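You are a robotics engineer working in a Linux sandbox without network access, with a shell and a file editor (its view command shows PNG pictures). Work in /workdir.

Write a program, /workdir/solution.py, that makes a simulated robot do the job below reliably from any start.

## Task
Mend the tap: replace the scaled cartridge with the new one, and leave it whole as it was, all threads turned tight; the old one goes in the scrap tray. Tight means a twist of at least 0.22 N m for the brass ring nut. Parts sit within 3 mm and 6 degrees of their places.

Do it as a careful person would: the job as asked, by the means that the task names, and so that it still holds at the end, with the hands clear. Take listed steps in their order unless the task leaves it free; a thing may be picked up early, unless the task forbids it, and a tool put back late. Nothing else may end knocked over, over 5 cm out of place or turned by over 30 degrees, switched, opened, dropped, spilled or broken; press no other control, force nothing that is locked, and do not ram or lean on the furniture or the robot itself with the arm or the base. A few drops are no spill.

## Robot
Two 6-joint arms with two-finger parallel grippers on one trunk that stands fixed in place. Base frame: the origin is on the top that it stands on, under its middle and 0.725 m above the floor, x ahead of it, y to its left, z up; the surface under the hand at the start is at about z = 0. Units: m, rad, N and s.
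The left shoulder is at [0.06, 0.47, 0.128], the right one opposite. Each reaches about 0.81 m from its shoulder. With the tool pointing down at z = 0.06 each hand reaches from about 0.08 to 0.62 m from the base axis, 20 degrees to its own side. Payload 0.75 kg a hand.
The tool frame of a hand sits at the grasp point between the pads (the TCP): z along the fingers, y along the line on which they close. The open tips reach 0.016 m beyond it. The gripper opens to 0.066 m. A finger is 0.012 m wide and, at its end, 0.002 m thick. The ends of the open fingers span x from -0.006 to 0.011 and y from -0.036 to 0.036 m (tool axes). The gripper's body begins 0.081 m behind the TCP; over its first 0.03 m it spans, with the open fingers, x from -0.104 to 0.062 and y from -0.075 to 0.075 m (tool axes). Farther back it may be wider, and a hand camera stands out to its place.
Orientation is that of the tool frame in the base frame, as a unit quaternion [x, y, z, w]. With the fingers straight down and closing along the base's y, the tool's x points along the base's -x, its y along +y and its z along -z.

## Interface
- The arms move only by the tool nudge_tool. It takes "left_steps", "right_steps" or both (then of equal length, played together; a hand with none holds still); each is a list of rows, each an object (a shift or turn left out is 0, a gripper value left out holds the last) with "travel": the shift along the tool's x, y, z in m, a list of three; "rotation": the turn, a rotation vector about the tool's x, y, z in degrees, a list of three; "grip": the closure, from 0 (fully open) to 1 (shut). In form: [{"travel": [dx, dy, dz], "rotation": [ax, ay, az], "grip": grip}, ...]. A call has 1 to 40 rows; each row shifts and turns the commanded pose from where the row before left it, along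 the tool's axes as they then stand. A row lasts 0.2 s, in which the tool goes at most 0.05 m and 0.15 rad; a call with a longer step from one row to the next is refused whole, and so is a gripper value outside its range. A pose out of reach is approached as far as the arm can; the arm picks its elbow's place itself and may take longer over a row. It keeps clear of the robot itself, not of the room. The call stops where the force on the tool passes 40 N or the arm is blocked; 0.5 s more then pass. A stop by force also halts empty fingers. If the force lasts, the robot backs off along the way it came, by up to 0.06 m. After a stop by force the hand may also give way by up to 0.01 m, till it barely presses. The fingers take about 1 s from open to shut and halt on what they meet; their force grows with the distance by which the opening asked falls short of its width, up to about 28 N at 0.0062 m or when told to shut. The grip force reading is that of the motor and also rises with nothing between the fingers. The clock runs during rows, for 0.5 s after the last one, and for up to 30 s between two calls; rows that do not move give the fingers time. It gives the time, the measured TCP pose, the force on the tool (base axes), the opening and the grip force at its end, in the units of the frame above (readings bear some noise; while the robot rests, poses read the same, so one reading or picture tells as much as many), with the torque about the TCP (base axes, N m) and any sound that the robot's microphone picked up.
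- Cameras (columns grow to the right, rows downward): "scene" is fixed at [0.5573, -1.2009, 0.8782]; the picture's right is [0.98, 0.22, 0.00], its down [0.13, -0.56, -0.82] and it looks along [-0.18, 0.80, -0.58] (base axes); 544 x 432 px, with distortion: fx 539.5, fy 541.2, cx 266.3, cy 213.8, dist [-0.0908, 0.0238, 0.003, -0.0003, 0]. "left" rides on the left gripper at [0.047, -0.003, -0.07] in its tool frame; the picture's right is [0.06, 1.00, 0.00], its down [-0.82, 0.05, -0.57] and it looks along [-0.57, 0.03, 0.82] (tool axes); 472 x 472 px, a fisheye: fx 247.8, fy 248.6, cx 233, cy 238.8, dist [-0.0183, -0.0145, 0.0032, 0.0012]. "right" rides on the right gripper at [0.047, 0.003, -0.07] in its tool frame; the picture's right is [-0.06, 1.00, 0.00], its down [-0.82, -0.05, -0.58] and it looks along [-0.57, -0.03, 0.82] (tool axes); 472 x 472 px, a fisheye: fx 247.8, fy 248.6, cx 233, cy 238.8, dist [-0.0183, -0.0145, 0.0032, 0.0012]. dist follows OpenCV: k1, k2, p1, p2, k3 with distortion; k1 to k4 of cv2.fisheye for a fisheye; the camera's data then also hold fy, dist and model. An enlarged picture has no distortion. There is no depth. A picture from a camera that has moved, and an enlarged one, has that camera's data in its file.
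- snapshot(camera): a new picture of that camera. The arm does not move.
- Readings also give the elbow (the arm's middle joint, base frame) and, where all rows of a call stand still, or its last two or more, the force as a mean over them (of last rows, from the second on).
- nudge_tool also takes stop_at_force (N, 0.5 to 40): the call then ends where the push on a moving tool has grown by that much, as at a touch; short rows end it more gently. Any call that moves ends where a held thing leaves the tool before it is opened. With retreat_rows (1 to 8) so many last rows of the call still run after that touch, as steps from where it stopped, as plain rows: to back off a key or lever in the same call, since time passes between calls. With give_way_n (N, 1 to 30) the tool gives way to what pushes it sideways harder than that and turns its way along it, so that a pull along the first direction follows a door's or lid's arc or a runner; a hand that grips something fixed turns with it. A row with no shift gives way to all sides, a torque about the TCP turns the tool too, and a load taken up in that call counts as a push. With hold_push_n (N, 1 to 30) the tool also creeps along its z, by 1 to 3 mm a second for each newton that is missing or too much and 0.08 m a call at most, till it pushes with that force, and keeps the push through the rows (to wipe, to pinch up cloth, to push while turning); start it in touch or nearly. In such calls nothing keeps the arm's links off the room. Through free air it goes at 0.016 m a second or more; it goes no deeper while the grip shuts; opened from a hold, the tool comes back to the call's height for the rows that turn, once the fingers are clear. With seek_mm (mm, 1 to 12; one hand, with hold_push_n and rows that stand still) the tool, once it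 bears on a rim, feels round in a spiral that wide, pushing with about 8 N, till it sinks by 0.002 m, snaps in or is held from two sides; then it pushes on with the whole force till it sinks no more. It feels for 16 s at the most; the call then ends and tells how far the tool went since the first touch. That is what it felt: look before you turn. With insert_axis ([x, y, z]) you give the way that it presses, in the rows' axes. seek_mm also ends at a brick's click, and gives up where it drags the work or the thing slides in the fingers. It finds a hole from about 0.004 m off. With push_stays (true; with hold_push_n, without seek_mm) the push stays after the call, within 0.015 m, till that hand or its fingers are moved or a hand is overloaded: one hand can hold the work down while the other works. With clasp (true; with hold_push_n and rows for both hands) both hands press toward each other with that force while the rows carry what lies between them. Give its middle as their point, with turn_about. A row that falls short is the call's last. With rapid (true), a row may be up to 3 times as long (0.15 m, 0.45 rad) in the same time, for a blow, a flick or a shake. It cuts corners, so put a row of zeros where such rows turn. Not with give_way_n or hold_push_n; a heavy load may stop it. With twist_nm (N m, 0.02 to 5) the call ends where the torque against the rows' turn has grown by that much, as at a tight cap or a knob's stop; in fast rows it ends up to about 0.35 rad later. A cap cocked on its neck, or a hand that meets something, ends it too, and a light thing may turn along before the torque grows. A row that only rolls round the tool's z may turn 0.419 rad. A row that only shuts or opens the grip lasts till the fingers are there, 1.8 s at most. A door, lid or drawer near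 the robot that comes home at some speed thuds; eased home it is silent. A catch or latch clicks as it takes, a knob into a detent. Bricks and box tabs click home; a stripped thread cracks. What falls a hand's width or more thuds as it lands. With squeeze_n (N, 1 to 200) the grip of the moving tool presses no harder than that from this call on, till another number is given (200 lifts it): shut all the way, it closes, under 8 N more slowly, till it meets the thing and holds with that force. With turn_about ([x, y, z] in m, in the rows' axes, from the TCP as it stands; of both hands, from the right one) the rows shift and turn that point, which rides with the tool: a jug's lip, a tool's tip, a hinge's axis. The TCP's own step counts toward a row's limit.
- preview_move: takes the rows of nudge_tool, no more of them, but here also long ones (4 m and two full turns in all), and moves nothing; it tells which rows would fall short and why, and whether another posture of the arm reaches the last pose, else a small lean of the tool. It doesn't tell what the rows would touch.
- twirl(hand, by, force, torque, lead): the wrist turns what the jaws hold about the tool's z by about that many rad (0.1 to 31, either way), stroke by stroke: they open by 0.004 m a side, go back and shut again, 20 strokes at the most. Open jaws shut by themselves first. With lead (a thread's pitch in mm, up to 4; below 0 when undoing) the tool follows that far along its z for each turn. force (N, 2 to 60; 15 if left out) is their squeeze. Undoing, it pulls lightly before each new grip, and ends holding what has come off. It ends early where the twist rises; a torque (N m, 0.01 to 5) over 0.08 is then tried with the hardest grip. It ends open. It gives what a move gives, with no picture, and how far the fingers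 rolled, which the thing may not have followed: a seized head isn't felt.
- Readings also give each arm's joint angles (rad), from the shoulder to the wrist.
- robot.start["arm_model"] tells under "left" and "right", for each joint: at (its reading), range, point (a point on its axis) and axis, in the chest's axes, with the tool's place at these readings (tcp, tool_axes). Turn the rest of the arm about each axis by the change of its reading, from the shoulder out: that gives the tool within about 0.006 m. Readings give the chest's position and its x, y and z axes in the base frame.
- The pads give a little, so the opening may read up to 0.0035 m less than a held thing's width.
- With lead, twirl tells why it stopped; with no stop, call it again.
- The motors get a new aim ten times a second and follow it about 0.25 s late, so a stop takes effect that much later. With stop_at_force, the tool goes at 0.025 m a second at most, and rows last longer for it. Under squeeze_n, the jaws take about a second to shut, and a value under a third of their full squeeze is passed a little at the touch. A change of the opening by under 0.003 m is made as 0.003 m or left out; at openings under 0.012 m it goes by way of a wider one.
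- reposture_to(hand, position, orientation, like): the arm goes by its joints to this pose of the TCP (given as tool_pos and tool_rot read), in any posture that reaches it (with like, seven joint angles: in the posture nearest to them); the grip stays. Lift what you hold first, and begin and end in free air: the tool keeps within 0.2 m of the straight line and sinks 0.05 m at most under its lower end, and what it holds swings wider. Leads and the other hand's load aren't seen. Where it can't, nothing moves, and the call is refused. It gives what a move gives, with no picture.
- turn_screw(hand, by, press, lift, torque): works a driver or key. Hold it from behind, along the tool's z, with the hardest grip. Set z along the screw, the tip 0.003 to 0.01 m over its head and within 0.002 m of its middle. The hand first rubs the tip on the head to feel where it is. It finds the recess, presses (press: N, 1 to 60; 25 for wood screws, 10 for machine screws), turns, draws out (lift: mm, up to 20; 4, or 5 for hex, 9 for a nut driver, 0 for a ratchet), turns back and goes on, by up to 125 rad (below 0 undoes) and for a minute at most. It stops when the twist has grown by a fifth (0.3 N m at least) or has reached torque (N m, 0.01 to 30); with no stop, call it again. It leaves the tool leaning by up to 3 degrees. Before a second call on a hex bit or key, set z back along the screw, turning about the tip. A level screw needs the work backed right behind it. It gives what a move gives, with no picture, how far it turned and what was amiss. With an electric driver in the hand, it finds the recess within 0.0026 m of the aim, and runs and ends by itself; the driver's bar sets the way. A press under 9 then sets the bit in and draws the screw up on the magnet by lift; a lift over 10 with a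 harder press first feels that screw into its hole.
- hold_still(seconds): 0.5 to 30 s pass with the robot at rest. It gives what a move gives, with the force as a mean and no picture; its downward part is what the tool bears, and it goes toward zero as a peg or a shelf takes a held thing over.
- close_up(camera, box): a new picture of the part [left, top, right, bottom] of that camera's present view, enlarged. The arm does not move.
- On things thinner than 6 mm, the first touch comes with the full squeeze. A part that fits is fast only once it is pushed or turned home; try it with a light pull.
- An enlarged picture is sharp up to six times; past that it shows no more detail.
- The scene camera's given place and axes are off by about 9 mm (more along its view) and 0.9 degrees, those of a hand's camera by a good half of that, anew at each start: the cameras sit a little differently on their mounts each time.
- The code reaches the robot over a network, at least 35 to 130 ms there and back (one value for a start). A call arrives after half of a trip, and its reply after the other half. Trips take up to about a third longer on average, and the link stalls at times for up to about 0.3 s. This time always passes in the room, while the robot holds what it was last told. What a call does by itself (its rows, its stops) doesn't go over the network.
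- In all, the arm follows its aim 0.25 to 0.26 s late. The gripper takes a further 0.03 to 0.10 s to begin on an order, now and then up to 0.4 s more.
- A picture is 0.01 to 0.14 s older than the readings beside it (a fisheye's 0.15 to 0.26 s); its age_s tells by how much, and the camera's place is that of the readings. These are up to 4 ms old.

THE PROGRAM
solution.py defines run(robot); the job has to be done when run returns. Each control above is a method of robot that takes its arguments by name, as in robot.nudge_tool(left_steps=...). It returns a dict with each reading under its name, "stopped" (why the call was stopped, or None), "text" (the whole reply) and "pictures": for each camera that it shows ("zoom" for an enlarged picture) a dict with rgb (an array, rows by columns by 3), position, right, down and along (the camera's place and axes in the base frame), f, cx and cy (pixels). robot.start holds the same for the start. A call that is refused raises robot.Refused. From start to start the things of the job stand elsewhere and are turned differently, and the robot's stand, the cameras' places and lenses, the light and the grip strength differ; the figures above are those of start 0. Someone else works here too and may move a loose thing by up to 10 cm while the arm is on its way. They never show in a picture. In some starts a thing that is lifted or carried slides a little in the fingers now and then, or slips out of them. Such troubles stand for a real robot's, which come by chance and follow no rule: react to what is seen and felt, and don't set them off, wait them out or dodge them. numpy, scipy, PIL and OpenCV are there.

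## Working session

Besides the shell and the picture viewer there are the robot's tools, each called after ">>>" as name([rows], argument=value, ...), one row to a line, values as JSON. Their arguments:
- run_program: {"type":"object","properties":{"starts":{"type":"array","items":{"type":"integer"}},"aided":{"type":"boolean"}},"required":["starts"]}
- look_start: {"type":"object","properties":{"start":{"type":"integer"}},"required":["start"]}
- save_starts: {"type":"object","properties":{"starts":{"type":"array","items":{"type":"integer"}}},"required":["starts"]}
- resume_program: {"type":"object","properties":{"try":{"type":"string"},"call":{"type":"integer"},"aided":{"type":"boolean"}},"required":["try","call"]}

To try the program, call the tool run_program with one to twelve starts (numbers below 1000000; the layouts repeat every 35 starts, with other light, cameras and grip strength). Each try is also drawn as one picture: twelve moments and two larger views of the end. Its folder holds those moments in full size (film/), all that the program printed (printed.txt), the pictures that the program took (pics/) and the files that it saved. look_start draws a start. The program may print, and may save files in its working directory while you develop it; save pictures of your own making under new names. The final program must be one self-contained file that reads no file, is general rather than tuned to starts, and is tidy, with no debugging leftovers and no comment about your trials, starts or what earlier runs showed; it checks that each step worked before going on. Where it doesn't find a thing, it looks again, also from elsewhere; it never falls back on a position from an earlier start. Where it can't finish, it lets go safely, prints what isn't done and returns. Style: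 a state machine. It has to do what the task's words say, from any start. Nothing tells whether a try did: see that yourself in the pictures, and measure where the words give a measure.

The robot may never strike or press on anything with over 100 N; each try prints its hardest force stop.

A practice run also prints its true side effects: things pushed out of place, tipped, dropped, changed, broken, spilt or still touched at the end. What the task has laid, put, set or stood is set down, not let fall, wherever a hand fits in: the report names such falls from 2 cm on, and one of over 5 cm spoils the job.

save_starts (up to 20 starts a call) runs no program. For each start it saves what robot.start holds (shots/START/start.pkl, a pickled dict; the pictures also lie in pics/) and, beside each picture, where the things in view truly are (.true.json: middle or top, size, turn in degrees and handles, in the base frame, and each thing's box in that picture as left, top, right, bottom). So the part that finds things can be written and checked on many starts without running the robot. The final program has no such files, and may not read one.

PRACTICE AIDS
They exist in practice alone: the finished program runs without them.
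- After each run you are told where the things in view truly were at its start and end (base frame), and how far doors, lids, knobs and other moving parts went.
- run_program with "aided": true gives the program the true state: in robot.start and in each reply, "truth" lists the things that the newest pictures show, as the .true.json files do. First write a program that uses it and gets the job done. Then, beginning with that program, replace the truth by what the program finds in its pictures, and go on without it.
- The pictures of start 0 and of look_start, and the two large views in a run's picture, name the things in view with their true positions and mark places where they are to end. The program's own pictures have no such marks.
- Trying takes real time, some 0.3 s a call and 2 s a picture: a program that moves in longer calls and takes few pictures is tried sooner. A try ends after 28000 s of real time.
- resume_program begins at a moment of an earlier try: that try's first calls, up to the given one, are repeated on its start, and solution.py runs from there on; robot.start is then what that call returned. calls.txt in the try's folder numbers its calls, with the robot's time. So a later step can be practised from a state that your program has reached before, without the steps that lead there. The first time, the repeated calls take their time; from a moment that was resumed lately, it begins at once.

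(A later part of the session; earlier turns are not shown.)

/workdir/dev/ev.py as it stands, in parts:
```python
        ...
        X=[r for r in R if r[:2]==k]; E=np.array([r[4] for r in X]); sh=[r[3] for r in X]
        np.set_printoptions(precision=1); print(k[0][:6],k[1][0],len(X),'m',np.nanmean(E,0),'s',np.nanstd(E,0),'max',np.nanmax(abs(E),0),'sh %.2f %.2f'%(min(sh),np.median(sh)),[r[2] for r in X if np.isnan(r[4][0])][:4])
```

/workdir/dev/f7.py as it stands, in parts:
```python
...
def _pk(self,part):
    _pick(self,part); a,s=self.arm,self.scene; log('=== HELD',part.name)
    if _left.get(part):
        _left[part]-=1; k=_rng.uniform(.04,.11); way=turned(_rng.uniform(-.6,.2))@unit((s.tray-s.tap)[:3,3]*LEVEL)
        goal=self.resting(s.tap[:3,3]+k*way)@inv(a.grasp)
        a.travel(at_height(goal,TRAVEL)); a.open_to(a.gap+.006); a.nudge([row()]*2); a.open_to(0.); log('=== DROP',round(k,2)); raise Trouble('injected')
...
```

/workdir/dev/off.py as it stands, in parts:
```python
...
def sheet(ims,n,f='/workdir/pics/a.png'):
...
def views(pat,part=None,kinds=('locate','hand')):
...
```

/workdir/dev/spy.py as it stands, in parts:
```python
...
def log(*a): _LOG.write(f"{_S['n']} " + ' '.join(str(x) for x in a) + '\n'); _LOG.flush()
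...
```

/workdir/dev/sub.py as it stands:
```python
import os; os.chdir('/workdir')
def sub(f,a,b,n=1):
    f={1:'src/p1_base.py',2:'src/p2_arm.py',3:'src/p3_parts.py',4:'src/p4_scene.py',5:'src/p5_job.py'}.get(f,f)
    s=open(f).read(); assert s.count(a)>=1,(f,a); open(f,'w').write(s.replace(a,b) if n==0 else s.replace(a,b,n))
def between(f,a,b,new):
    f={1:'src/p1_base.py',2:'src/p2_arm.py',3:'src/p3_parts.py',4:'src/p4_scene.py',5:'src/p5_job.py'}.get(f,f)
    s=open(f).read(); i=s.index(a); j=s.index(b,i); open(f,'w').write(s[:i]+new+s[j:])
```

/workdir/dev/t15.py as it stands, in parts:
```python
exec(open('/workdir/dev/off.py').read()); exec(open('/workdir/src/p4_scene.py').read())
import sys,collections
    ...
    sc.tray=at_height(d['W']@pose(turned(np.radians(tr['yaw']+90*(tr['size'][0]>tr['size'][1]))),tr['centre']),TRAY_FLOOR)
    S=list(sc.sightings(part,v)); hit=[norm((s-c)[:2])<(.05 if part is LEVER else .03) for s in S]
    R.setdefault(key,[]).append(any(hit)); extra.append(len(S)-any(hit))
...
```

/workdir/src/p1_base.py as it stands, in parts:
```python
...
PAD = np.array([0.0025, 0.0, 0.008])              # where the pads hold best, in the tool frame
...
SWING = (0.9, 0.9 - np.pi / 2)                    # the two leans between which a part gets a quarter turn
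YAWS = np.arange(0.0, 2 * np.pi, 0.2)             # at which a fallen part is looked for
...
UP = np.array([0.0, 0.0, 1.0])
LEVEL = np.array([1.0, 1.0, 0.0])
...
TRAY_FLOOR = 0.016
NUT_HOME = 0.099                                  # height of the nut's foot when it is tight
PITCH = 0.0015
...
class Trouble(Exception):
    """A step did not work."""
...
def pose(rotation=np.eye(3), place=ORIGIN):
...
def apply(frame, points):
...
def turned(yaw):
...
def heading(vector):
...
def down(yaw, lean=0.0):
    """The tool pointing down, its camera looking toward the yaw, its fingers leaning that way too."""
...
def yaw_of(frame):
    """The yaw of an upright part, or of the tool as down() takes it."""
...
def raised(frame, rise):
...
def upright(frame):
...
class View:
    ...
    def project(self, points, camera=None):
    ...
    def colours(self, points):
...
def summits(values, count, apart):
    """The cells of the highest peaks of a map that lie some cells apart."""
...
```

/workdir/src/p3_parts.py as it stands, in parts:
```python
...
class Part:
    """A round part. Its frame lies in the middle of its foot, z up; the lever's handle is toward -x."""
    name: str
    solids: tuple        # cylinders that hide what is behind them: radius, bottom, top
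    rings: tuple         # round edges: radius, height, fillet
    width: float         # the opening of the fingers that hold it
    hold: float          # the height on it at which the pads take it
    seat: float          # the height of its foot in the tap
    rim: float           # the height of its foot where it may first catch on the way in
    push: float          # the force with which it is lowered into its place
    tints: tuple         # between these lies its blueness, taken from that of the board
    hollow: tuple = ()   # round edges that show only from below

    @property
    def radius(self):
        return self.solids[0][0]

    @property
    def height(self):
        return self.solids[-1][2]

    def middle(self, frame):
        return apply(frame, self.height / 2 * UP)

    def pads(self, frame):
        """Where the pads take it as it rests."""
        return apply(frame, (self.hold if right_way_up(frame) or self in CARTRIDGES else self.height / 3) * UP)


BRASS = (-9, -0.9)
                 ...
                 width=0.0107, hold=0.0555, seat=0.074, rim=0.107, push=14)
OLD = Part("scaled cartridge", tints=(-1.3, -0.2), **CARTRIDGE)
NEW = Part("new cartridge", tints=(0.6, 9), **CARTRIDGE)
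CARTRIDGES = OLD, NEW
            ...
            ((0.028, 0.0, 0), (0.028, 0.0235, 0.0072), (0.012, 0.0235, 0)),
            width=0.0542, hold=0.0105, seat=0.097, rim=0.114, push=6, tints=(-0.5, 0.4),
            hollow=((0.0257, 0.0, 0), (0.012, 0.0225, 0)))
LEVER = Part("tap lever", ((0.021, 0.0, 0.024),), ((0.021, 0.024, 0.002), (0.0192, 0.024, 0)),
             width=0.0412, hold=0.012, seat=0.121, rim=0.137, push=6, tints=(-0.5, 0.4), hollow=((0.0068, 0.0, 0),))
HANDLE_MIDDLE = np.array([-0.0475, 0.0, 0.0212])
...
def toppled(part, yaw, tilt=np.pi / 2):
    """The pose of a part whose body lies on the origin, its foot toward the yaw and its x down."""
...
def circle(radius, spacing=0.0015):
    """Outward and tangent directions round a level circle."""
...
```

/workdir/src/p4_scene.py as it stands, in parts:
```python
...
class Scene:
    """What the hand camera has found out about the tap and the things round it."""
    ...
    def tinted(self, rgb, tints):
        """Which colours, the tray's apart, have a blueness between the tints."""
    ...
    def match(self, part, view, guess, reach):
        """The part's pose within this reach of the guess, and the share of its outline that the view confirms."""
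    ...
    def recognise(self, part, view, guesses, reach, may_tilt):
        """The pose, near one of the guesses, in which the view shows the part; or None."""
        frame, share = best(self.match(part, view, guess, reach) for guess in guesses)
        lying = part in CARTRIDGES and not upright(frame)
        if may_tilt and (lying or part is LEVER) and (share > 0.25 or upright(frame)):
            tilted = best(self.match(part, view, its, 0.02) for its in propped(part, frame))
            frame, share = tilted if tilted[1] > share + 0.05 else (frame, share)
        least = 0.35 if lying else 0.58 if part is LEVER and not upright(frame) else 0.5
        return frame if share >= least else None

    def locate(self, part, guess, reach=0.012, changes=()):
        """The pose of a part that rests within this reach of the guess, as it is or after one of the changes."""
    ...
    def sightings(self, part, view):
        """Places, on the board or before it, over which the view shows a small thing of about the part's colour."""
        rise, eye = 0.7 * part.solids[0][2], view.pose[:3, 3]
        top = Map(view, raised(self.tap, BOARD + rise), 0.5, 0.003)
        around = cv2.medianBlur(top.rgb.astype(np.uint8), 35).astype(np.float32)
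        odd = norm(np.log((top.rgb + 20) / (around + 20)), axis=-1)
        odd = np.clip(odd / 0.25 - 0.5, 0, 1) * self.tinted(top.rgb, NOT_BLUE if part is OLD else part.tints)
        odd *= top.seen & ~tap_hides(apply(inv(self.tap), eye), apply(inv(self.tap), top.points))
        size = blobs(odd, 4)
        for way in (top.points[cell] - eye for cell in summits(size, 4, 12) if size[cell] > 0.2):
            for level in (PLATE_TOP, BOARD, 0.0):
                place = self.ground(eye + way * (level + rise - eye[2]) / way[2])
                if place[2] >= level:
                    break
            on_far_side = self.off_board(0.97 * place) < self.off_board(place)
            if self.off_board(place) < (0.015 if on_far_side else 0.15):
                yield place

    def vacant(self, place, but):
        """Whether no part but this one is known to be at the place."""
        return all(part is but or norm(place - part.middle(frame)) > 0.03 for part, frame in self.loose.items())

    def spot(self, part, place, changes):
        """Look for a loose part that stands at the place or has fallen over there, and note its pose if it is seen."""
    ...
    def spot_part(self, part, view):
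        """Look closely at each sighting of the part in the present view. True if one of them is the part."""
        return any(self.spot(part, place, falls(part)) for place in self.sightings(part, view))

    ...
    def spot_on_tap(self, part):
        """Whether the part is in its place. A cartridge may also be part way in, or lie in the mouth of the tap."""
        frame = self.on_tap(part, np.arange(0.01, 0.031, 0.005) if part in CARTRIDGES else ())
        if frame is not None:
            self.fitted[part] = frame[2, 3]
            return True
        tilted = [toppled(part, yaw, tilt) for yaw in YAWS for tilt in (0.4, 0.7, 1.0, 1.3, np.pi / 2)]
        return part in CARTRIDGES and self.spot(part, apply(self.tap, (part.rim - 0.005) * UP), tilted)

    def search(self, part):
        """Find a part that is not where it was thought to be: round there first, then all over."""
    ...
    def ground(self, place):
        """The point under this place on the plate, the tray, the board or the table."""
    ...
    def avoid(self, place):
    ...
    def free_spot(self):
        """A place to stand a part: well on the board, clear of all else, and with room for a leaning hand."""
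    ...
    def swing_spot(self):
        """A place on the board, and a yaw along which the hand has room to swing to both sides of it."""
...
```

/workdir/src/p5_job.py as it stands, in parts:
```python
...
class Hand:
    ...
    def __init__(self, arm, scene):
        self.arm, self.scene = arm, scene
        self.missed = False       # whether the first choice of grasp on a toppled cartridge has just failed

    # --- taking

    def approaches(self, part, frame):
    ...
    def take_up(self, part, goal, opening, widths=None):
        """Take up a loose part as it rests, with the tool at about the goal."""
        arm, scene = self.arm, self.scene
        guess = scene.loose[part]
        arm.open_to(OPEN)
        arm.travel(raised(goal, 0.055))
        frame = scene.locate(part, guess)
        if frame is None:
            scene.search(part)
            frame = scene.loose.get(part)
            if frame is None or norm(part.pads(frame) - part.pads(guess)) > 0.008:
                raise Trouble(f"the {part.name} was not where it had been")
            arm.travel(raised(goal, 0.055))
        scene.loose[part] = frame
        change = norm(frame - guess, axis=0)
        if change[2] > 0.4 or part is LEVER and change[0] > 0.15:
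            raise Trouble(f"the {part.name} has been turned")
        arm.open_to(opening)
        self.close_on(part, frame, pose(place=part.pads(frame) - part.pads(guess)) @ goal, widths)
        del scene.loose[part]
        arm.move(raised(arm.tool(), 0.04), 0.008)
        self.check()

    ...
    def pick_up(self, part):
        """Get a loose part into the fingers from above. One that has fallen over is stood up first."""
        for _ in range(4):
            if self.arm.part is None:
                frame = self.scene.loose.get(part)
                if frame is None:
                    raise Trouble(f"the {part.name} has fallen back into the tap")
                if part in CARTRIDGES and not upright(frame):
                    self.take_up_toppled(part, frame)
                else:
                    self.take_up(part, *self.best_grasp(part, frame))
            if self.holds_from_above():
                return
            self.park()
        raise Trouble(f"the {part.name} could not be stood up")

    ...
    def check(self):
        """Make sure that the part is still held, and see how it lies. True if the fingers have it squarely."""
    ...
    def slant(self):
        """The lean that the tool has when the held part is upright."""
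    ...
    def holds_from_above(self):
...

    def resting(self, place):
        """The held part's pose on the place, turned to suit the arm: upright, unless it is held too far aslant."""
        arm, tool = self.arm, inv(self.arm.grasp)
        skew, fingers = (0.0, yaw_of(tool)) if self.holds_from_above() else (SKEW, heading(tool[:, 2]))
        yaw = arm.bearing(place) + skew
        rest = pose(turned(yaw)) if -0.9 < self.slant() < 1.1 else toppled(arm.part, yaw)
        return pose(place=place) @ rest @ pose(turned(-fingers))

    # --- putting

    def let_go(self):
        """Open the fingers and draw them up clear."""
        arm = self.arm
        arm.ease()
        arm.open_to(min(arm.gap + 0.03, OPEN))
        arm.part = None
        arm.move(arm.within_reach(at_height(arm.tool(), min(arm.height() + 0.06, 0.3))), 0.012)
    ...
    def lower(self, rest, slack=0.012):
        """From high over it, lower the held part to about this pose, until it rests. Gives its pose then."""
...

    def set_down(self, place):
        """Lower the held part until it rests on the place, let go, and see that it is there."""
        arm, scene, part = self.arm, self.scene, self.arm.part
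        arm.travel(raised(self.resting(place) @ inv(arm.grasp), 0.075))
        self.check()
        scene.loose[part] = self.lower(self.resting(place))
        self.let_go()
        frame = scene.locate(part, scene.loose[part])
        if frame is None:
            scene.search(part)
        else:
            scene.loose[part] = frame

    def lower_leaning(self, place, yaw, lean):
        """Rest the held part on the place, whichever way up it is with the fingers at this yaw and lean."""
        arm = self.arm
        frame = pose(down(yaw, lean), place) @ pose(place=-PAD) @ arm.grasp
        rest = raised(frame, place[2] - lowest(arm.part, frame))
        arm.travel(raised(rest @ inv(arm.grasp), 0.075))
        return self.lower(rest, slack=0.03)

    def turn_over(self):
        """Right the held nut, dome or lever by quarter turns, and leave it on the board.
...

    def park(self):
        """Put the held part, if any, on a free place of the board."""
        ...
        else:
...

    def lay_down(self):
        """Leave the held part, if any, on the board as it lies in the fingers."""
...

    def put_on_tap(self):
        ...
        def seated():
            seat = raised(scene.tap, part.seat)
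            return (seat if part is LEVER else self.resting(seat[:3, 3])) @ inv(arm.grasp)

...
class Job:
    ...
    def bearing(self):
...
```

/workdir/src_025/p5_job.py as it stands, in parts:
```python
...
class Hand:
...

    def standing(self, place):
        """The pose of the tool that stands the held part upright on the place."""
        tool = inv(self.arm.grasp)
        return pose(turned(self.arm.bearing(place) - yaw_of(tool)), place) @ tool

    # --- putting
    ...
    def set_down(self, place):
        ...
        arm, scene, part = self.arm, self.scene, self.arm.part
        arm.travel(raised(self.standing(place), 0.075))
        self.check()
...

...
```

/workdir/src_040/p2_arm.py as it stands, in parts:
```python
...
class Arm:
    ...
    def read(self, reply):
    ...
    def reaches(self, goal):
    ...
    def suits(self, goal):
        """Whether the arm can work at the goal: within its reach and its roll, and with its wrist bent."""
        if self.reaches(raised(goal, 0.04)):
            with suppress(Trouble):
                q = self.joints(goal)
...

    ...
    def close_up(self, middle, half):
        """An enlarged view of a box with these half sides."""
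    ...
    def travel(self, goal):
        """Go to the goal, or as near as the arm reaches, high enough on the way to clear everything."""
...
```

```bash
cd /workdir && cat > /tmp/e.py <<'E'
exec(open('/workdir/dev/sub.py').read())
sub(4,"for cell in summits(size, 4, 12) if size[cell] > 0.2","for cell in summits(size, 12, 12) if size[cell] > 0.17")
sub(4,"for place in self.sightings(part, view))","for place in islice(self.sightings(part, view), 4))")
sub('dev/t15.py',"S=list(sc.sightings(part,v))","S=list(sc.sightings(part,v))[:4]")
E
python3 /tmp/e.py; export OMP_NUM_THREADS=1 OPENBLAS_NUM_THREADS=1; (python3 dev/t15.py O 8; python3 dev/t15.py L 3 p) & (for p in C N D; do python3 dev/t15.py $p 3; done); wait
```

```text
scaled cartridge views 176 hit 0.94 false/view 3.01 poses 62
037/61@90:3/8 041/81@90:1/4
new cartridge views 246 hit 0.98 false/view 0.77 poses 89
034/0@0:0/3
tap lever views 120 hit 0.76 false/view 3.04 poses 50
033/28@0:0/3 034/34@0:0/2 035/46@0:1/3 036/46@0:0/3 036/55@0:0/3 039/64@130:0/3 041/79@0:1/3 041/81@0:1/3
brass ring nut views 50 hit 0.92 false/view 1.34 poses 24

chrome dome views 72 hit 0.86 false/view 3.00 poses 31
033/28@0:1/3 034/34@180:0/2 034/34@0:0/2
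```

View /workdir/pics/a.png

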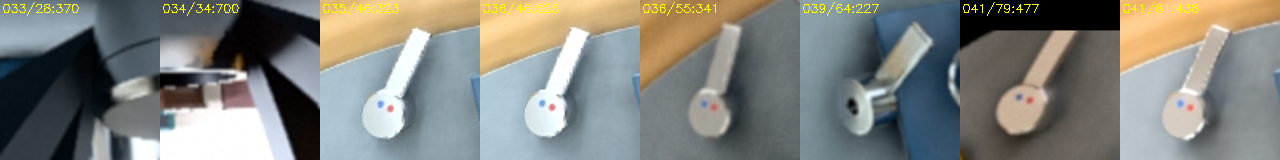

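```bash
cd /workdir && cat > dev/t16.py <<'E'
import re,glob,collections,numpy as np
R=collections.defaultdict(list)
for f in sorted(glob.glob('/workdir/runs/0[234]*/log.txt')):
    if f.split('/')[-2][:3] not in ('027','028','037','038','040','041','042','043','044'): continue
    for l in open(f):
        m=re.match(r'(\d+) locate (scaled|new) cartridge \[(.*?)\]\s+([\d.]+) ?(?:err \[(.*?)\] tilt (\d+)/([\d.]+))?',l)
        if not m: continue
        p=np.array(m[3].split(),float); ok=m[5] is not None and np.linalg.norm(np.array(m[5].split(),float))<15
        if m[6] and int(m[6])<18 and p[2]<60: continue
        R[m[2],bool(p[2]>68),bool(ok)].append((float(m[4]),f.split('/')[-2].replace('_start','/')+':'+m[1]))
for k,v in sorted(R.items()):
    v=sorted(v); print(k,len(v),np.percentile([x[0] for x in v],[0,10,25,50,75,100]).round(2),' '.join(f'{a}@{b}' for a,b in (v[:6] if k[2] else v[-6:])))
E
python3 dev/t16.py
```

```text
('new', False, False) 3 [0.43 0.45 0.48 0.52 0.56 0.61] 0.43@041/81:720 0.52@041/81:724 0.61@028/3:470
('new', False, True) 58 [0.43 0.48 0.56 0.6  0.65 0.81] 0.43@028/30:577 0.43@028/30:627 0.44@028/30:585 0.44@028/30:613 0.44@028/30:641 0.45@028/30:599
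('new', True, True) 29 [0.74 0.76 0.78 0.8  0.82 0.86] 0.74@040/60:407 0.75@037/57:530 0.76@027/8:532 0.76@028/3:661 0.76@040/70:416 0.77@037/59:443
('scaled', False, False) 3 [0.4  0.41 0.42 0.44 0.45 0.46] 0.4@041/79:517 0.44@027/12:341 0.46@041/79:466
('scaled', False, True) 58 [0.46 0.61 0.64 0.72 0.78 0.87] 0.46@028/30:445 0.56@028/30:452 0.58@041/79:309 0.6@040/72:348 0.61@041/79:311 0.61@041/80:317
('scaled', True, False) 18 [0.42 0.44 0.47 0.5  0.55 0.7 ] 0.53@041/79:652 0.55@041/79:705 0.57@037/61:798 0.57@037/61:874 0.6@037/61:839 0.7@028/24:358
('scaled', True, True) 15 [0.55 0.56 0.57 0.58 0.64 0.75] 0.55@028/3:377 0.56@028/19:345 0.57@028/30:365 0.57@028/33:471 0.57@028/33:496 0.57@028/3:358
```

```bash
cd /workdir && cat > dev/t17.py <<'E'
exec(open('/workdir/dev/off.py').read()); exec(open('/workdir/src/p4_scene.py').read())
import collections; R=collections.defaultdict(list); ims=[]
for pat in ('027*','028*','037_start61','038_start63','041_start7*'):
  for d in views(pat,OLD,kinds=('locate',)):
    if d['G'][2,3]<.068 or d.get('grey') is None or d.get('W') is None: continue
    on=d.get('true') is not None and d['true'][0][2]>.095
    sc=Scene(None); sc.grey=d['grey']; v=d['v']
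    ring=apply(d['tap'],.0188*circle(.0188)[0]+.107*UP)
    s=sc.tinted(v.colours(ring),BRASS).mean(); mid=sc.tinted(v.colours(apply(d['tap'],.01*circle(.01)[0]+.107*UP)),(-9,-.35)).mean()
    R[bool(on)].append((round(float(s),2),round(float(mid),2),d['id']))
    if len(R[bool(on)])%6==1 and len(ims)<16:
        im=v.rgb.astype(np.uint8)[...,::-1].copy(); u=v.project(ring); c=u.mean(0).astype(int); h=int(np.ptp(u,axis=0).max()*1.1)
        for p in u[::4]: cv2.circle(im,(int(p[0]),int(p[1])),1,(255,0,255),-1)
        im=cv2.resize(cv2.copyMakeBorder(im,h,h,h,h,0)[c[1]:c[1]+2*h,c[0]:c[0]+2*h],(150,150)); cv2.putText(im,'%.2f %.2f'%(s,mid),(2,12),0,.45,(0,255,255)); ims.append(im)
for k,v in R.items(): print(k,len(v),[x[:2] for x in sorted(v)[::max(1,len(v)//16)]])
sheet(ims,8)
E
python3 dev/t17.py
```

```text
True 63 [(0.0, 0.15), (0.01, 0.09), (0.04, 0.45), (0.08, 0.72), (0.09, 0.72), (0.11, 0.77), (0.12, 0.77), (0.13, 0.45), (0.13, 0.81), (0.16, 0.64), (0.17, 0.77), (0.17, 0.77), (0.18, 0.43), (0.18, 0.68), (0.19, 0.77), (0.19, 0.77), (0.2, 0.58), (0.22, 0.58), (0.23, 0.66), (0.28, 0.3), (0.61, 0.74)]
False 75 [(0.0, 0.0), (0.0, 0.0), (0.02, 0.06), (0.07, 0.0), (0.09, 0.0), (0.52, 0.21), (0.62, 0.23), (0.68, 0.34), (0.71, 0.3), (0.74, 0.21), (0.79, 0.0), (0.8, 0.25), (0.81, 0.26), (0.82, 0.23), (0.86, 0.19), (0.88, 0.0), (0.89, 0.0), (0.89, 0.0), (0.98, 0.13)]
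```

View /workdir/pics/a.png

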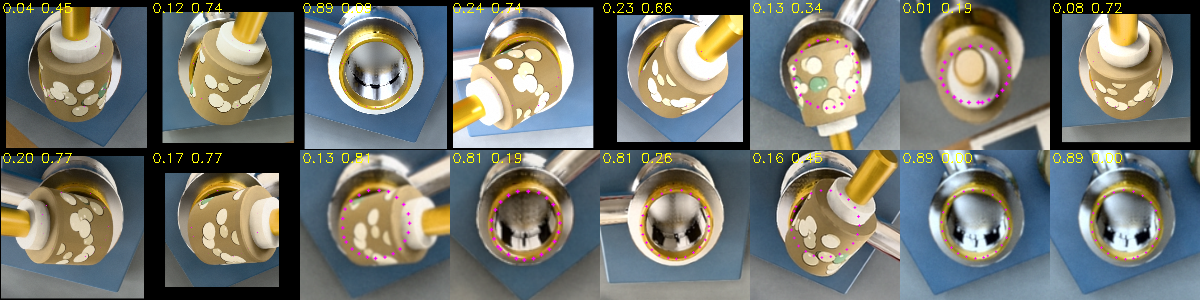

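```bash
cd /workdir && cat > /tmp/e.py <<'E'
exec(open('/workdir/dev/sub.py').read())
sub(4,'''        tilted = [toppled(part, yaw, tilt) for yaw in YAWS for tilt in (0.4, 0.7, 1.0, 1.3, np.pi / 2)]
        return part in CARTRIDGES and self.spot(part, apply(self.tap, (part.rim - 0.005) * UP), tilted)
''','''        if part not in CARTRIDGES or self.mouth_is_bare():
            return False
        tilted = [toppled(part, yaw, tilt) for yaw in YAWS for tilt in (0.4, 0.7, 1.0, 1.3, np.pi / 2)]
        return self.spot(part, apply(self.tap, (part.rim - 0.005) * UP), tilted)

    def mouth_is_bare(self):
        """Whether most of the brass rim round the tap's mouth is in sight."""
        rim = apply(self.tap, MOUTH * circle(MOUTH)[0] + OLD.rim * UP)
        return self.tinted(self.arm.close_up(rim.mean(0), [0.03, 0.03, 0.0]).colours(rim), BRASS).mean() > 0.45
''')
sub(1,"NUT_HOME = 0.099 ","MOUTH = 0.0188                                    # radius of the rim round the cartridge's seat\nNUT_HOME = 0.099 ")
sub(4,"        least = 0.35 if lying else 0.58 if part is LEVER and not upright(frame) else 0.5\n        return frame if share >= least else None\n",
"        return frame if share >= (0.5 if upright(frame) else part.proof) else None\n")
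sub(3,"    hollow: tuple = ()   # round edges that show only from below\n","    hollow: tuple = ()   # round edges that show only from below\n    proof: float = 0.5   # the share of its outline that has to be seen when it has fallen over\n")
sub(3,"tints=(-1.3, -0.2), **","tints=(-1.3, -0.2), proof=0.45, **")
sub(3,"tints=(0.6, 9), **","tints=(0.6, 9), proof=0.35, **")
sub(3,"tints=(-0.5, 0.4), hollow=((0.0068, 0.0, 0),))","tints=(-0.5, 0.4),\n             hollow=((0.0068, 0.0, 0),), proof=0.58)")
E
python3 /tmp/e.py; export OMP_NUM_THREADS=1 OPENBLAS_NUM_THREADS=1; python3 dev/t10.py '036_start55' | xargs; tools/lc 041 81 700 760 | cut -c1-110 | head -12;  tools/mk dev/f7.py
```

```text
036/55:310 d0.29 77 80 [1 0 3] 036/55:312 d0.25 77 77 [1 0 3] 036/55:352 d0.29 77 74 [0 0 2] 036/55:354 d0.25 77 77 [ 0 -1 4] 036/55:393 d0.29 77 75 [0 0 1] 036/55:395 d0.25 77 79 [ 1 -1 3] 036/55:425 d0.29 77 75 [1 0 1] 036/55:427 d0.25 77 79 [ 1 -1 4]
705 hand NEW [3.2 -0.6 64.6] d [0. -0.6 1.7] [-0. -0.1 0.] 0.76 0.0106 err [0.6 0.1 -2.7] tilt 2/2 
705 === HELD NEW 
709 HEARD thud fz 0.8 
711 === DROP 0.08 
711 TROUBLE injected gap 0.0 
720 locate NEW [5.9 69.5 60.6] 0.43 err [-0.4 -45.4 -14.4] tilt 92/0 
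(1x) 722 locate NEW None 0.39 TRUE at [41.1 67. 74.] tilt 0 
724 locate NEW [-8.4 30.9 60.5] 0.52 err [27.1 -64.1 -14.3] tilt 91/0 
(1x) 727 locate NEW None 0.3 TRUE at [41.1 67. 74.] tilt 0 
728 locate NEW [41.9 67.4 41.8] 0.62 err [0.1 0.9 -0.7] tilt 0/0 
730 locate NEW [41.8 67.4 41.7] 0.74 err [0.1 0.8 -0.8] tilt 0/0 
734 locate NEW [42. 67.3 41.5] 0.83 err [0.3 0.9 -1.] tilt 0/0 
```

>>> run_program(starts=[72,79,84,85,86,87], aided=true)

```text
start 72: the program ran to its end; ended at 2801 s after 2227 calls; force stops 0; side effects: mixtap worn was dropped, not set down; mixtap cartridge was dropped, not set down; picture: runs/042_start72/film.png
truly, at the start (base frame, m): mixer tap body middle [0.255, -0.222, 0.06], turned -92.0 degrees; new cartridge middle [0.365, 0.022, 0.044], turned -145.0 degrees; chrome dome middle [0.286, -0.223, 0.109], turned -92.0 degrees; tap lever middle [0.259, -0.222, 0.133], turned -92.0 degrees; scrap tray top [0.238, 0.063, 0.016], turned -87.0 degrees; plumbing board middle [0.301, -0.184, 0.006], turned -87.0 degrees; tap leaflet middle [0.587, -0.138, 0.133], turned -89.0 degrees
truly, at the end (base frame, m): mixer tap body middle [0.254, -0.222, 0.06], turned -92.0 degrees; new cartridge middle [0.245, -0.514, 0.029], turned -67.0 degrees; brass ring nut middle [0.258, -0.443, 0.019], turned -160.0 degrees; chrome dome middle [0.372, -0.371, 0.024], turned -119.0 degrees; tap lever middle [0.247, -0.395, 0.024], turned -68.0 degrees; scaled cartridge middle [0.236, 0.059, 0.048], turned -56.0 degrees; scrap tray top [0.238, 0.063, 0.016], turned -87.0 degrees; plumbing board middle [0.3, -0.184, 0.006], turned -87.0 degrees
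Not done: the step 'put new cartridge in' and all after it, because the fingers met something over the new cartridge.

start 79: the program ran to its end; ended at 1603 s after 1062 calls; force stops 0; side effects: mixtap cartridge was dropped, not set down; mixtap worn was dropped, not set down; picture: runs/042_start79/film.png
truly, at the start (base frame, m): mixer tap body middle [0.253, -0.25, 0.06], turned -103.0 degrees; new cartridge middle [0.297, -0.114, 0.044], turned -52.0 degrees; chrome dome middle [0.284, -0.257, 0.109], turned -103.0 degrees; tap lever middle [0.258, -0.251, 0.133], turned -103.0 degrees; scrap tray top [0.261, 0.066, 0.016], turned -88.0 degrees; plumbing board middle [0.32, -0.182, 0.006], turned -88.0 degrees
truly, at the end (base frame, m): mixer tap body middle [0.253, -0.25, 0.06], turned -103.0 degrees; new cartridge middle [0.284, -0.257, 0.106], turned 104.0 degrees; brass ring nut middle [0.364, -0.46, 0.019], turned -169.0 degrees; chrome dome middle [0.402, -0.366, 0.024], turned -124.0 degrees; tap lever middle [0.254, -0.423, 0.024], turned -78.0 degrees; scaled cartridge middle [0.261, 0.061, 0.048], turned -138.0 degrees; scrap tray top [0.261, 0.066, 0.016], turned -88.0 degrees; plumbing board middle [0.32, -0.182, 0.006], turned -88.0 degrees; tap leaflet middle [0.595, -0.15, 0.133], turned -90.0 degrees; scrap tray middle [0.261, 0.066, 0.025], turned -88.0 degrees
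The tap is mended, and the scaled cartridge is in the scrap tray.

start 84: the program ran to its end; ended at 1186 s after 800 calls; force stops 0; side effects: mixtap worn was dropped, not set down; picture: runs/042_start84/film.png
truly, at the start (base frame, m): mixer tap body middle [0.307, -0.158, 0.06], turned -68.0 degrees; new cartridge middle [0.335, -0.015, 0.044], turned -108.0 degrees; chrome dome middle [0.336, -0.147, 0.109], turned -68.0 degrees; tap lever middle [0.311, -0.157, 0.133], turned -68.0 degrees; scrap tray top [0.264, 0.107, 0.016], turned -89.0 degrees; plumbing board middle [0.318, -0.142, 0.006], turned -89.0 degrees; tap leaflet middle [0.596, -0.172, 0.133], turned -91.0 degrees; scrap tray middle [0.264, 0.107, 0.025], turned -89.0 degrees
truly, at the end (base frame, m): mixer tap body middle [0.307, -0.159, 0.06], turned -68.0 degrees; new cartridge middle [0.335, -0.013, 0.044], turned -109.0 degrees; brass ring nut middle [0.284, -0.397, 0.019], turned -127.0 degrees; chrome dome middle [0.346, -0.308, 0.024], turned -82.0 degrees; tap lever middle [0.225, -0.307, 0.024], turned -45.0 degrees; scaled cartridge middle [0.483, 0.013, 0.017], turned -179.0 degrees; scrap tray top [0.263, 0.107, 0.016], turned -89.0 degrees; tap leaflet middle [0.603, -0.174, 0.133], turned -93.0 degrees; plumbing board middle [0.318, -0.142, 0.006], turned -89.0 degrees; scrap tray middle [0.263, 0.107, 0.025], turned -89.0 degrees
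Not done: the step 'scrap old cartridge' and all after it, because the fingers met something over the scaled cartridge.

start 85: the program ran to its end; ended at 1146 s after 734 calls; force stops 0; side effects: mixtap worn was dropped, not set down; mixtap cartridge was dropped, not set down; picture: runs/042_start85/film.png
truly, at the start (base frame, m): mixer tap body middle [0.332, -0.266, 0.06], turned -62.0 degrees; new cartridge middle [0.219, -0.143, 0.044], turned 22.0 degrees; chrome dome middle [0.36, -0.251, 0.109], turned -62.0 degrees; tap lever middle [0.336, -0.264, 0.133], turned -62.0 degrees; scrap tray top [0.107, -0.12, 0.016], turned -47.0 degrees; utility room door lever middle [0.416, 0.479, 0.296], turned to -0.0 degrees (shut 0.0, open 40.0); utility room door middle [0.613, 0.69, 0.274], turned to 88.0 degrees (shut 0.0, open 100.0); plumbing board middle [0.315, -0.267, 0.006], turned -47.0 degrees; scrap tray middle [0.107, -0.12, 0.025], turned -47.0 degrees
truly, at the end (base frame, m): mixer tap body middle [0.332, -0.266, 0.06], turned -62.0 degrees; new cartridge middle [0.359, -0.252, 0.106], turned 59.0 degrees; brass ring nut middle [0.404, -0.499, 0.019], turned -140.0 degrees; chrome dome middle [0.434, -0.392, 0.024], turned -89.0 degrees; tap lever middle [0.311, -0.426, 0.024], turned -80.0 degrees; scaled cartridge middle [0.107, -0.122, 0.048], turned -131.0 degrees; scrap tray top [0.107, -0.12, 0.016], turned -47.0 degrees; utility room door lever middle [0.416, 0.479, 0.296], turned to -0.0 degrees (shut 0.0, open 40.0); plumbing board middle [0.315, -0.267, 0.006], turned -47.0 degrees; tap leaflet middle [0.454, 0.024, 0.133], turned -48.0 degrees; scrap tray middle [0.107, -0.12, 0.025], turned -47.0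 degrees; utility room door middle [0.613, 0.69, 0.274], turned to 88.0 degrees (shut 0.0, open 100.0)
truly, parts that move: utility room door lever turns from 0 (shut) to 40 (open) degrees: -0 at the start, -0 to -0 on the way, -0 at the end; utility room door turns from 0 (shut) to 100 (open) degrees: 88 at the start, 88 to 88 on the way, 88 at the end
The tap is mended, and the scaled cartridge is in the scrap tray.

start 86: the program ran to its end; ended at 919 s after 624 calls; force stops 0; side effects: none; picture: runs/042_start86/film.png
truly, at the start (base frame, m): mixer tap body middle [0.322, -0.27, 0.06], turned -66.0 degrees; new cartridge middle [0.249, -0.087, 0.044], turned -167.0 degrees; chrome dome middle [0.351, -0.258, 0.109], turned -66.0 degrees; tap lever middle [0.327, -0.268, 0.133], turned -66.0 degrees; scrap tray top [0.112, -0.119, 0.016], turned -45.0 degrees; utility room door lever middle [0.416, 0.479, 0.296], turned to -0.0 degrees (shut 0.0, open 40.0); utility room door middle [0.613, 0.69, 0.274], turned to 88.0 degrees (shut 0.0, open 100.0); plumbing board middle [0.324, -0.26, 0.006], turned -45.0 degrees
truly, at the end (base frame, m): mixer tap body middle [0.322, -0.27, 0.06], turned -66.0 degrees; new cartridge middle [0.351, -0.258, 0.106], turned 60.0 degrees; brass ring nut middle [0.443, -0.484, 0.019], turned -138.0 degrees; chrome dome middle [0.461, -0.375, 0.024], turned -90.0 degrees; tap lever middle [0.339, -0.423, 0.024], turned -81.0 degrees; scaled cartridge middle [0.112, -0.12, 0.048], turned 0.0 degrees; scrap tray top [0.111, -0.119, 0.016], turned -45.0 degrees; utility room door lever middle [0.416, 0.479, 0.296], turned to -0.0 degrees (shut 0.0, open 40.0); plumbing board middle [0.324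, -0.26, 0.006], turned -45.0 degrees; tap leaflet middle [0.532, -0.045, 0.133], turned -43.0 degrees; scrap tray middle [0.111, -0.119, 0.025], turned -45.0 degrees; utility room door middle [0.613, 0.69, 0.274], turned to 88.0 degrees (shut 0.0, open 100.0)
truly, parts that move: utility room door lever turns from 0 (shut) to 40 (open) degrees: -0 at the start, -0 to -0 on the way, -0 at the end; utility room door turns from 0 (shut) to 100 (open) degrees: 88 at the start, 88 to 88 on the way, 88 at the end
The tap is mended, and the scaled cartridge is in the scrap tray.

start 87: the program ran to its end; ended at 879 s after 608 calls; force stops 0; side effects: none; picture: runs/042_start87/film.png
truly, at the start (base frame, m): mixer tap body middle [0.39, -0.328, 0.06], turned -22.0 degrees; new cartridge middle [0.297, -0.225, 0.044], turned -74.0 degrees; chrome dome middle [0.401, -0.299, 0.109], turned -22.0 degrees; tap lever middle [0.391, -0.324, 0.133], turned -22.0 degrees; scrap tray top [0.117, -0.149, 0.016], turned -42.0 degrees; utility room door lever middle [0.416, 0.479, 0.296], turned to -0.0 degrees (shut 0.0, open 40.0); plumbing board middle [0.335, -0.281, 0.006], turned -42.0 degrees; utility room door middle [0.613, 0.69, 0.274], turned to 88.0 degrees (shut 0.0, open 100.0)
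truly, at the end (base frame, m): mixer tap body middle [0.389, -0.328, 0.06], turned -22.0 degrees; new cartridge middle [0.401, -0.299, 0.106], turned 123.0 degrees; brass ring nut middle [0.528, -0.404, 0.019], turned -70.0 degrees; chrome dome middle [0.43, -0.465, 0.024], turned -47.0 degrees; tap lever middle [0.215, -0.323, 0.024], turned -46.0 degrees; scaled cartridge middle [0.117, -0.15, 0.048], turned 153.0 degrees; scrap tray top [0.116, -0.149, 0.016], turned -42.0 degrees; utility room door lever middle [0.416, 0.479, 0.296], turned to -0.0 degrees (shut 0.0, open 40.0); plumbing board middle [0.335, -0.281, 0.006], turned -42.0 degrees; tap leaflet middle [0.502, -0.042, 0.133], turned -46.0 degrees; utility room door middle [0.613, 0.69, 0.274], turned to 88.0 degrees (shut 0.0, open 100.0); scrap tray middle [0.116, -0.149, 0.025], turned -42.0 degrees
truly, parts that move: utility room door lever turns from 0 (shut) to 40 (open) degrees: -0 at the start, -0 to -0 on the way, -0 at the end; utility room door turns from 0 (shut) to 100 (open) degrees: 88 at the start, 88 to 88 on the way, 88 at the end
The tap is mended, and the scaled cartridge is in the scrap tray.
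```

```bash
cd /workdir; for s in 72 84; do echo "== $s"; tools/lc 042 $s 280 3000 | grep -E "===|TROUBLE|^[0-9]+ locate (OLD|NEW)" | grep -v injected | sed -E 's/ err \[.*\] tilt//; s/locate //; s/TROUBLE //; s/\.[0-9]* / /; s/\.[0-9]* / /' | cut -c1-60 | tr '\n' '|' | cut -c1-2300; echo; done; for s in 79 85 86 87; do echo "== $s"; tools/lc 042 $s 280 2000 | grep -E "BODY|TROUBLE" | grep -v injected | cut -c1-90; done
```

```text
== 72
299 === HELD OLD |304 === DROP 0 |313 OLD [21 103 11.7] 0.79 0/0 |315 OLD [21 103 11.7] 0.69 0/0 |321 OLD [21 103 11.3] 0.84 0/0 |339 === HELD OLD |343 === DROP 0 |353 OLD [14 99 25.5] 0.69 89/90 |355 OLD [14 98 25.8] 0.71 89/90 |361 OLD [13 99 27.6] 0.7 85/90 |403 OLD [143 -209 26.8] 0.56 90/90 |406 OLD [143 -208 25.7] 0.55 91/90 |450 OLD [125 -43 26.3] 0.55 90/90 |455 OLD [125 -43 27.9] 0.56 90/90 |496 OLD [96 157 28.5] 0.62 90/90 |501 OLD [96 158 25.9] 0.62 90/90 |543 OLD [-99 165 26.1] 0.64 90/90 |543 the OLD could not be stood up gap 0 |556 OLD [-99 165 25.1] 0.64 91/90 |574 stopped in row 5: the held thing left the tool gap 0 |583 OLD [-90 110 28.3] 0.7 92/90 |587 OLD [-88 109 24.1] 0.8 88/90 |593 OLD [-90 112 25.7] 0.62 91/90 |637 OLD [47 169 25.7] 0.66 90/90 |640 OLD [47 169 25.] 0.63 91/90 |684 OLD [167 -237 26.3] 0.55 86/90 |689 OLD [169 -236 26.7] 0.56 90/90 |724 the OLD could not be set down gap 0 |767 the OLD could not be set down gap 0 |817 OLD [112 -235 11.7] 0.88 0/0 |822 OLD [112 -234 11.3] 0.87 0/0 |844 === HELD OLD |869 OLD [-61 280 15.8] 0.86 0/0 |876 NEW [69 248 11.1] 0.8 0/0 |892 === HELD NEW |897 === DROP 0 |906 NEW [75 74 26.9] 0.64 89/90 |908 NEW [75 74 26.3] 0.63 89/90 |912 NEW [75 74 29.1] 0.73 91/90 |952 NEW [125 -225 27.9] 0.65 90/90 |952 === BODY 0 21 stem -1.8 |957 NEW [123 -225 25.3] 0.69 89/90 |1001 NEW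 [0 -274 28.3] 0.63 90/90 |1003 NEW [-1 -276 24.5] 0.62 79/90 |1008 NEW [2 -273 24.7] 0.58 90/90 |1129 the fingers met something over the NEW gap 0 |1137 === BODY 0 34 stem 67.7 |1141 NEW [-2 -275 25.4] 0.78 92/90 |1184 NEW [2 -282 27.4] 0.66 90/90 |1186 NEW [4 -283 24.2] 0.62 89/90 |1191 NEW [5 -281 26.3] 0.65 90/90 |1313 the fingers met something over the NEW gap 0 |1321 === BODY 0 34 stem 66.7 |1325 NEW [0 -283 25.4] 0.77 93/90 |1367 NEW [-4 -278 27.9] 0.62 90/90 |1369 NEW [-3 -279 23.9] 0.66 83/90 |1374 NEW [-1 -277 21.2] 0.53 90/90 |1495 the fingers met something over the NEW gap 0 |1503 === BODY 0 38 stem 70.7 |1507 NEW [-4 -277 26.4] 0.78 89/90 |1547 NEW [3 -279 27.5] 0.63 90/90 |1549 NEW [6 -279 21.3] 0.66 87/90 |1554 NEW [5 -277 26.2] 0.67 90/90 |1677 the fingers met something over the NEW gap 0 |1685 === BODY 0 34 stem 66.7 |1689 NEW [2 -279 26.] 0.77 89/90 |1730 NEW [-2 -277 28.] 0.62 90/90 |1732 NEW [-1 -277 25.8] 0.6

== 84
306 === HELD OLD |310 === DROP 0 |319 OLD [-69 147 27.8] 0.77 89/90 |321 OLD [-69 147 25.8] 0.77 89/90 |327 OLD [-70 146 24.7] 0.71 89/90 |366 OLD [-19 -253 28.] 0.74 86/90 |371 OLD [-17 -253 29.2] 0.58 90/90 |412 OLD [-56 -272 12.2] 0.83 0/0 |417 OLD [-56 -271 12.] 0.86 0/0 |435 === HELD OLD |440 === DROP 0 |565 the OLD was not found gap 0 |608 OLD [177 53 24.1] 0.66 91/90 |610 OLD [182 56 14.9] 0.74 89/90 |616 OLD [181 55 16.] 0.75 89/90 |627 the fingers met something over the OLD gap 0 |637 === BODY 0 54 stem 23.8 |641 OLD [182 56 13.9] 0.86 88/90 |683 the fingers did not get the OLD gap 0 |696 OLD [184 61 15.6] 0.74 89/90 |708 the fingers met something over the OLD gap 0 |720 === BODY 0 56 stem 25.6 |724 OLD [184 61 14.9] 0.87 89/90 |770 the fingers did not get the OLD gap 0 |783 OLD [185 61 16.1] 0.73 89/90 |793 the fingers met something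 over the OLD gap 0 |

== 79
330 === BODY 0.054 13.9 stem -0.2 
478 TROUBLE the OLD was not where it had been gap 0.066 
505 TROUBLE stopped in row 7: the held thing left the tool gap 0.0 
755 TROUBLE stopped in row 8: the held thing left the tool gap 0.0 
767 === BODY 0.045 44.3 stem 46.3 
== 85
361 === BODY 0.045 5.3 stem -4.0 
585 TROUBLE the NEW was not found gap 0.0659 
== 86
== 87
```

```bash
cd /workdir && cp -r src src_042 && cat > /tmp/e.py <<'E'
exec(open('/workdir/dev/sub.py').read())
sub(5,'''        self.missed = False
        if not self.holds_from_above():
            self.scene.avoid(self.scene.ground(frame[:3, 3]))
''','''        self.missed = False
''')
between(5,'    def resting(self, place):','    # --- putting','''    def standing(self, place):
        """The held part's pose, upright on the place and turned to suit the arm."""
        return pose(turned(self.arm.bearing(place) - yaw_of(inv(self.arm.grasp))), place)

''')
between(5,'    def set_down(self, place):','    def lower_leaning','''    def leave(self, rest):
        """Let go of the part, which rests at about this pose, and see that it is there."""
        scene, part = self.scene, self.arm.part
        scene.loose[part] = rest
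        self.let_go()
        frame = scene.locate(part, rest)
        if frame is None:
            scene.search(part)
        else:
            scene.loose[part] = frame

    def set_down(self, place):
        """Stand the held part on the place."""
        self.arm.travel(raised(self.standing(place) @ inv(self.arm.grasp), 0.075))
        self.check()
        self.leave(self.lower(self.standing(place)))

''')
sub(5,"self.resting(seat[:3, 3])","self.standing(seat[:3, 3])")
between(5,'    def park(self):','    def lay_down','''    def stand_up(self):
        """Stand the held cartridge on the board. Held crosswise, it is first laid down and taken along its stem."""
        arm, scene, part = self.arm, self.scene, self.arm.part
        place, yaw = scene.swing_spot()
        if abs(self.slant()) > 0.8:
            lying = pose(place=place + 0.03 * turned(yaw)[:, 0]) @ toppled(part, yaw)
            lying = lying @ pose(turned(-heading(inv(arm.grasp)[:, 2])))
            arm.travel(raised(lying @ inv(arm.grasp), 0.075))
            self.leave(self.lower(lying))
            self.take_up(part, pose(down(yaw, SWING[0]), part.pads(scene.where(part))) @ pose(place=-PAD), 0.04)
        self.leave(self.lower_leaning(place, yaw, self.slant()))

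    def park(self):
        """Put the held part, if any, upright on a free place of the board."""
        if self.arm.part is None:
            return
        if self.holds_from_above():
            self.set_down(self.scene.free_spot())
        elif self.arm.part in CARTRIDGES:
            self.stand_up()
        else:
            self.turn_over()

''')
sub(5,'''                frame = self.scene.loose.get(part)
                if frame is None:
                    raise Trouble(f"the {part.name} has fallen back into the tap")
''','''                frame = self.scene.where(part)
''')
sub(5,'''            frame = scene.loose.get(part)
            if frame is None or norm(''','''            frame = scene.where(part)
            if norm(''')
sub(4,'''    def vacant(self''','''    def where(self, part):
        if part not in self.loose:
            raise Trouble(f"the {part.name} has fallen back onto the tap")
        return self.loose[part]

    def vacant(self''')
sub(2,'''        """Whether the arm can work at the goal: within its reach and its roll, and with its wrist bent."""
        if self.reaches(raised(goal, 0.04)):
''','''        """Whether the arm can work at the goal: clear of its base, within its reach and roll, its wrist bent."""
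        if self.reaches(raised(goal, 0.04)) and norm((apply(goal, self.wrist) - self.shoulder) * LEVEL) > 0.15:
''')
for f in ('dev/f6.py','dev/f7.py'): sub(f,'.resting(','.standing(')
E
python3 /tmp/e.py; grep -n "SKEW\|resting" src/*.py; grep -n "def swing_spot" -A14 src/p4_scene.py | tail -14
```

```text
src/p1_base.py:29:SKEW = 0.7                                        # fingers that lean far point this much aside, to keep the wrist bent
src/p4_scene.py:478:        backward = unit(shoulder - spots) @ turned(SKEW)[:2, :2].T
src/p5_job.py:31:        for turn, lean, sign in product(np.linspace(-1.5, 1.5, 13) * SKEW, LEANS, (1, -1)):
485:    def swing_spot(self):
486-        """A place on the board, and a yaw along which the hand has room to swing to both sides of it."""
487-        points, places = self.obstacles(), self.spots[self.room > 0.035][::23]
488-        room = np.minimum(self.room, cKDTree(points[:, :2]).query(self.spots[:, :2])[0])
489-        ways = 0.12 * np.c_[np.cos(YAWS), np.sin(YAWS), 0 * YAWS]
490-        outside, nearest = cKDTree(self.spots).query([places[:, None] + share * ways for share in (-0.7, 0, 1)])
491-        lacks = (outside - room[nearest]).max(0).ravel()
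492-        for index in np.argsort(lacks)[:(lacks < 0.02).sum()]:
493-            place, yaw = places[index // len(YAWS)], YAWS[index % len(YAWS)]
494-            tools = (pose(down(yaw, lean), place) @ pose(place=-TIP) for lean in np.linspace(*SWING, 9))
495-            if all(clearance(tool, OPEN, points) > 0.005 and self.arm.suits(tool) for tool in tools):
496-                return place, yaw
497-        raise Trouble("there is no room to turn a part over")
```

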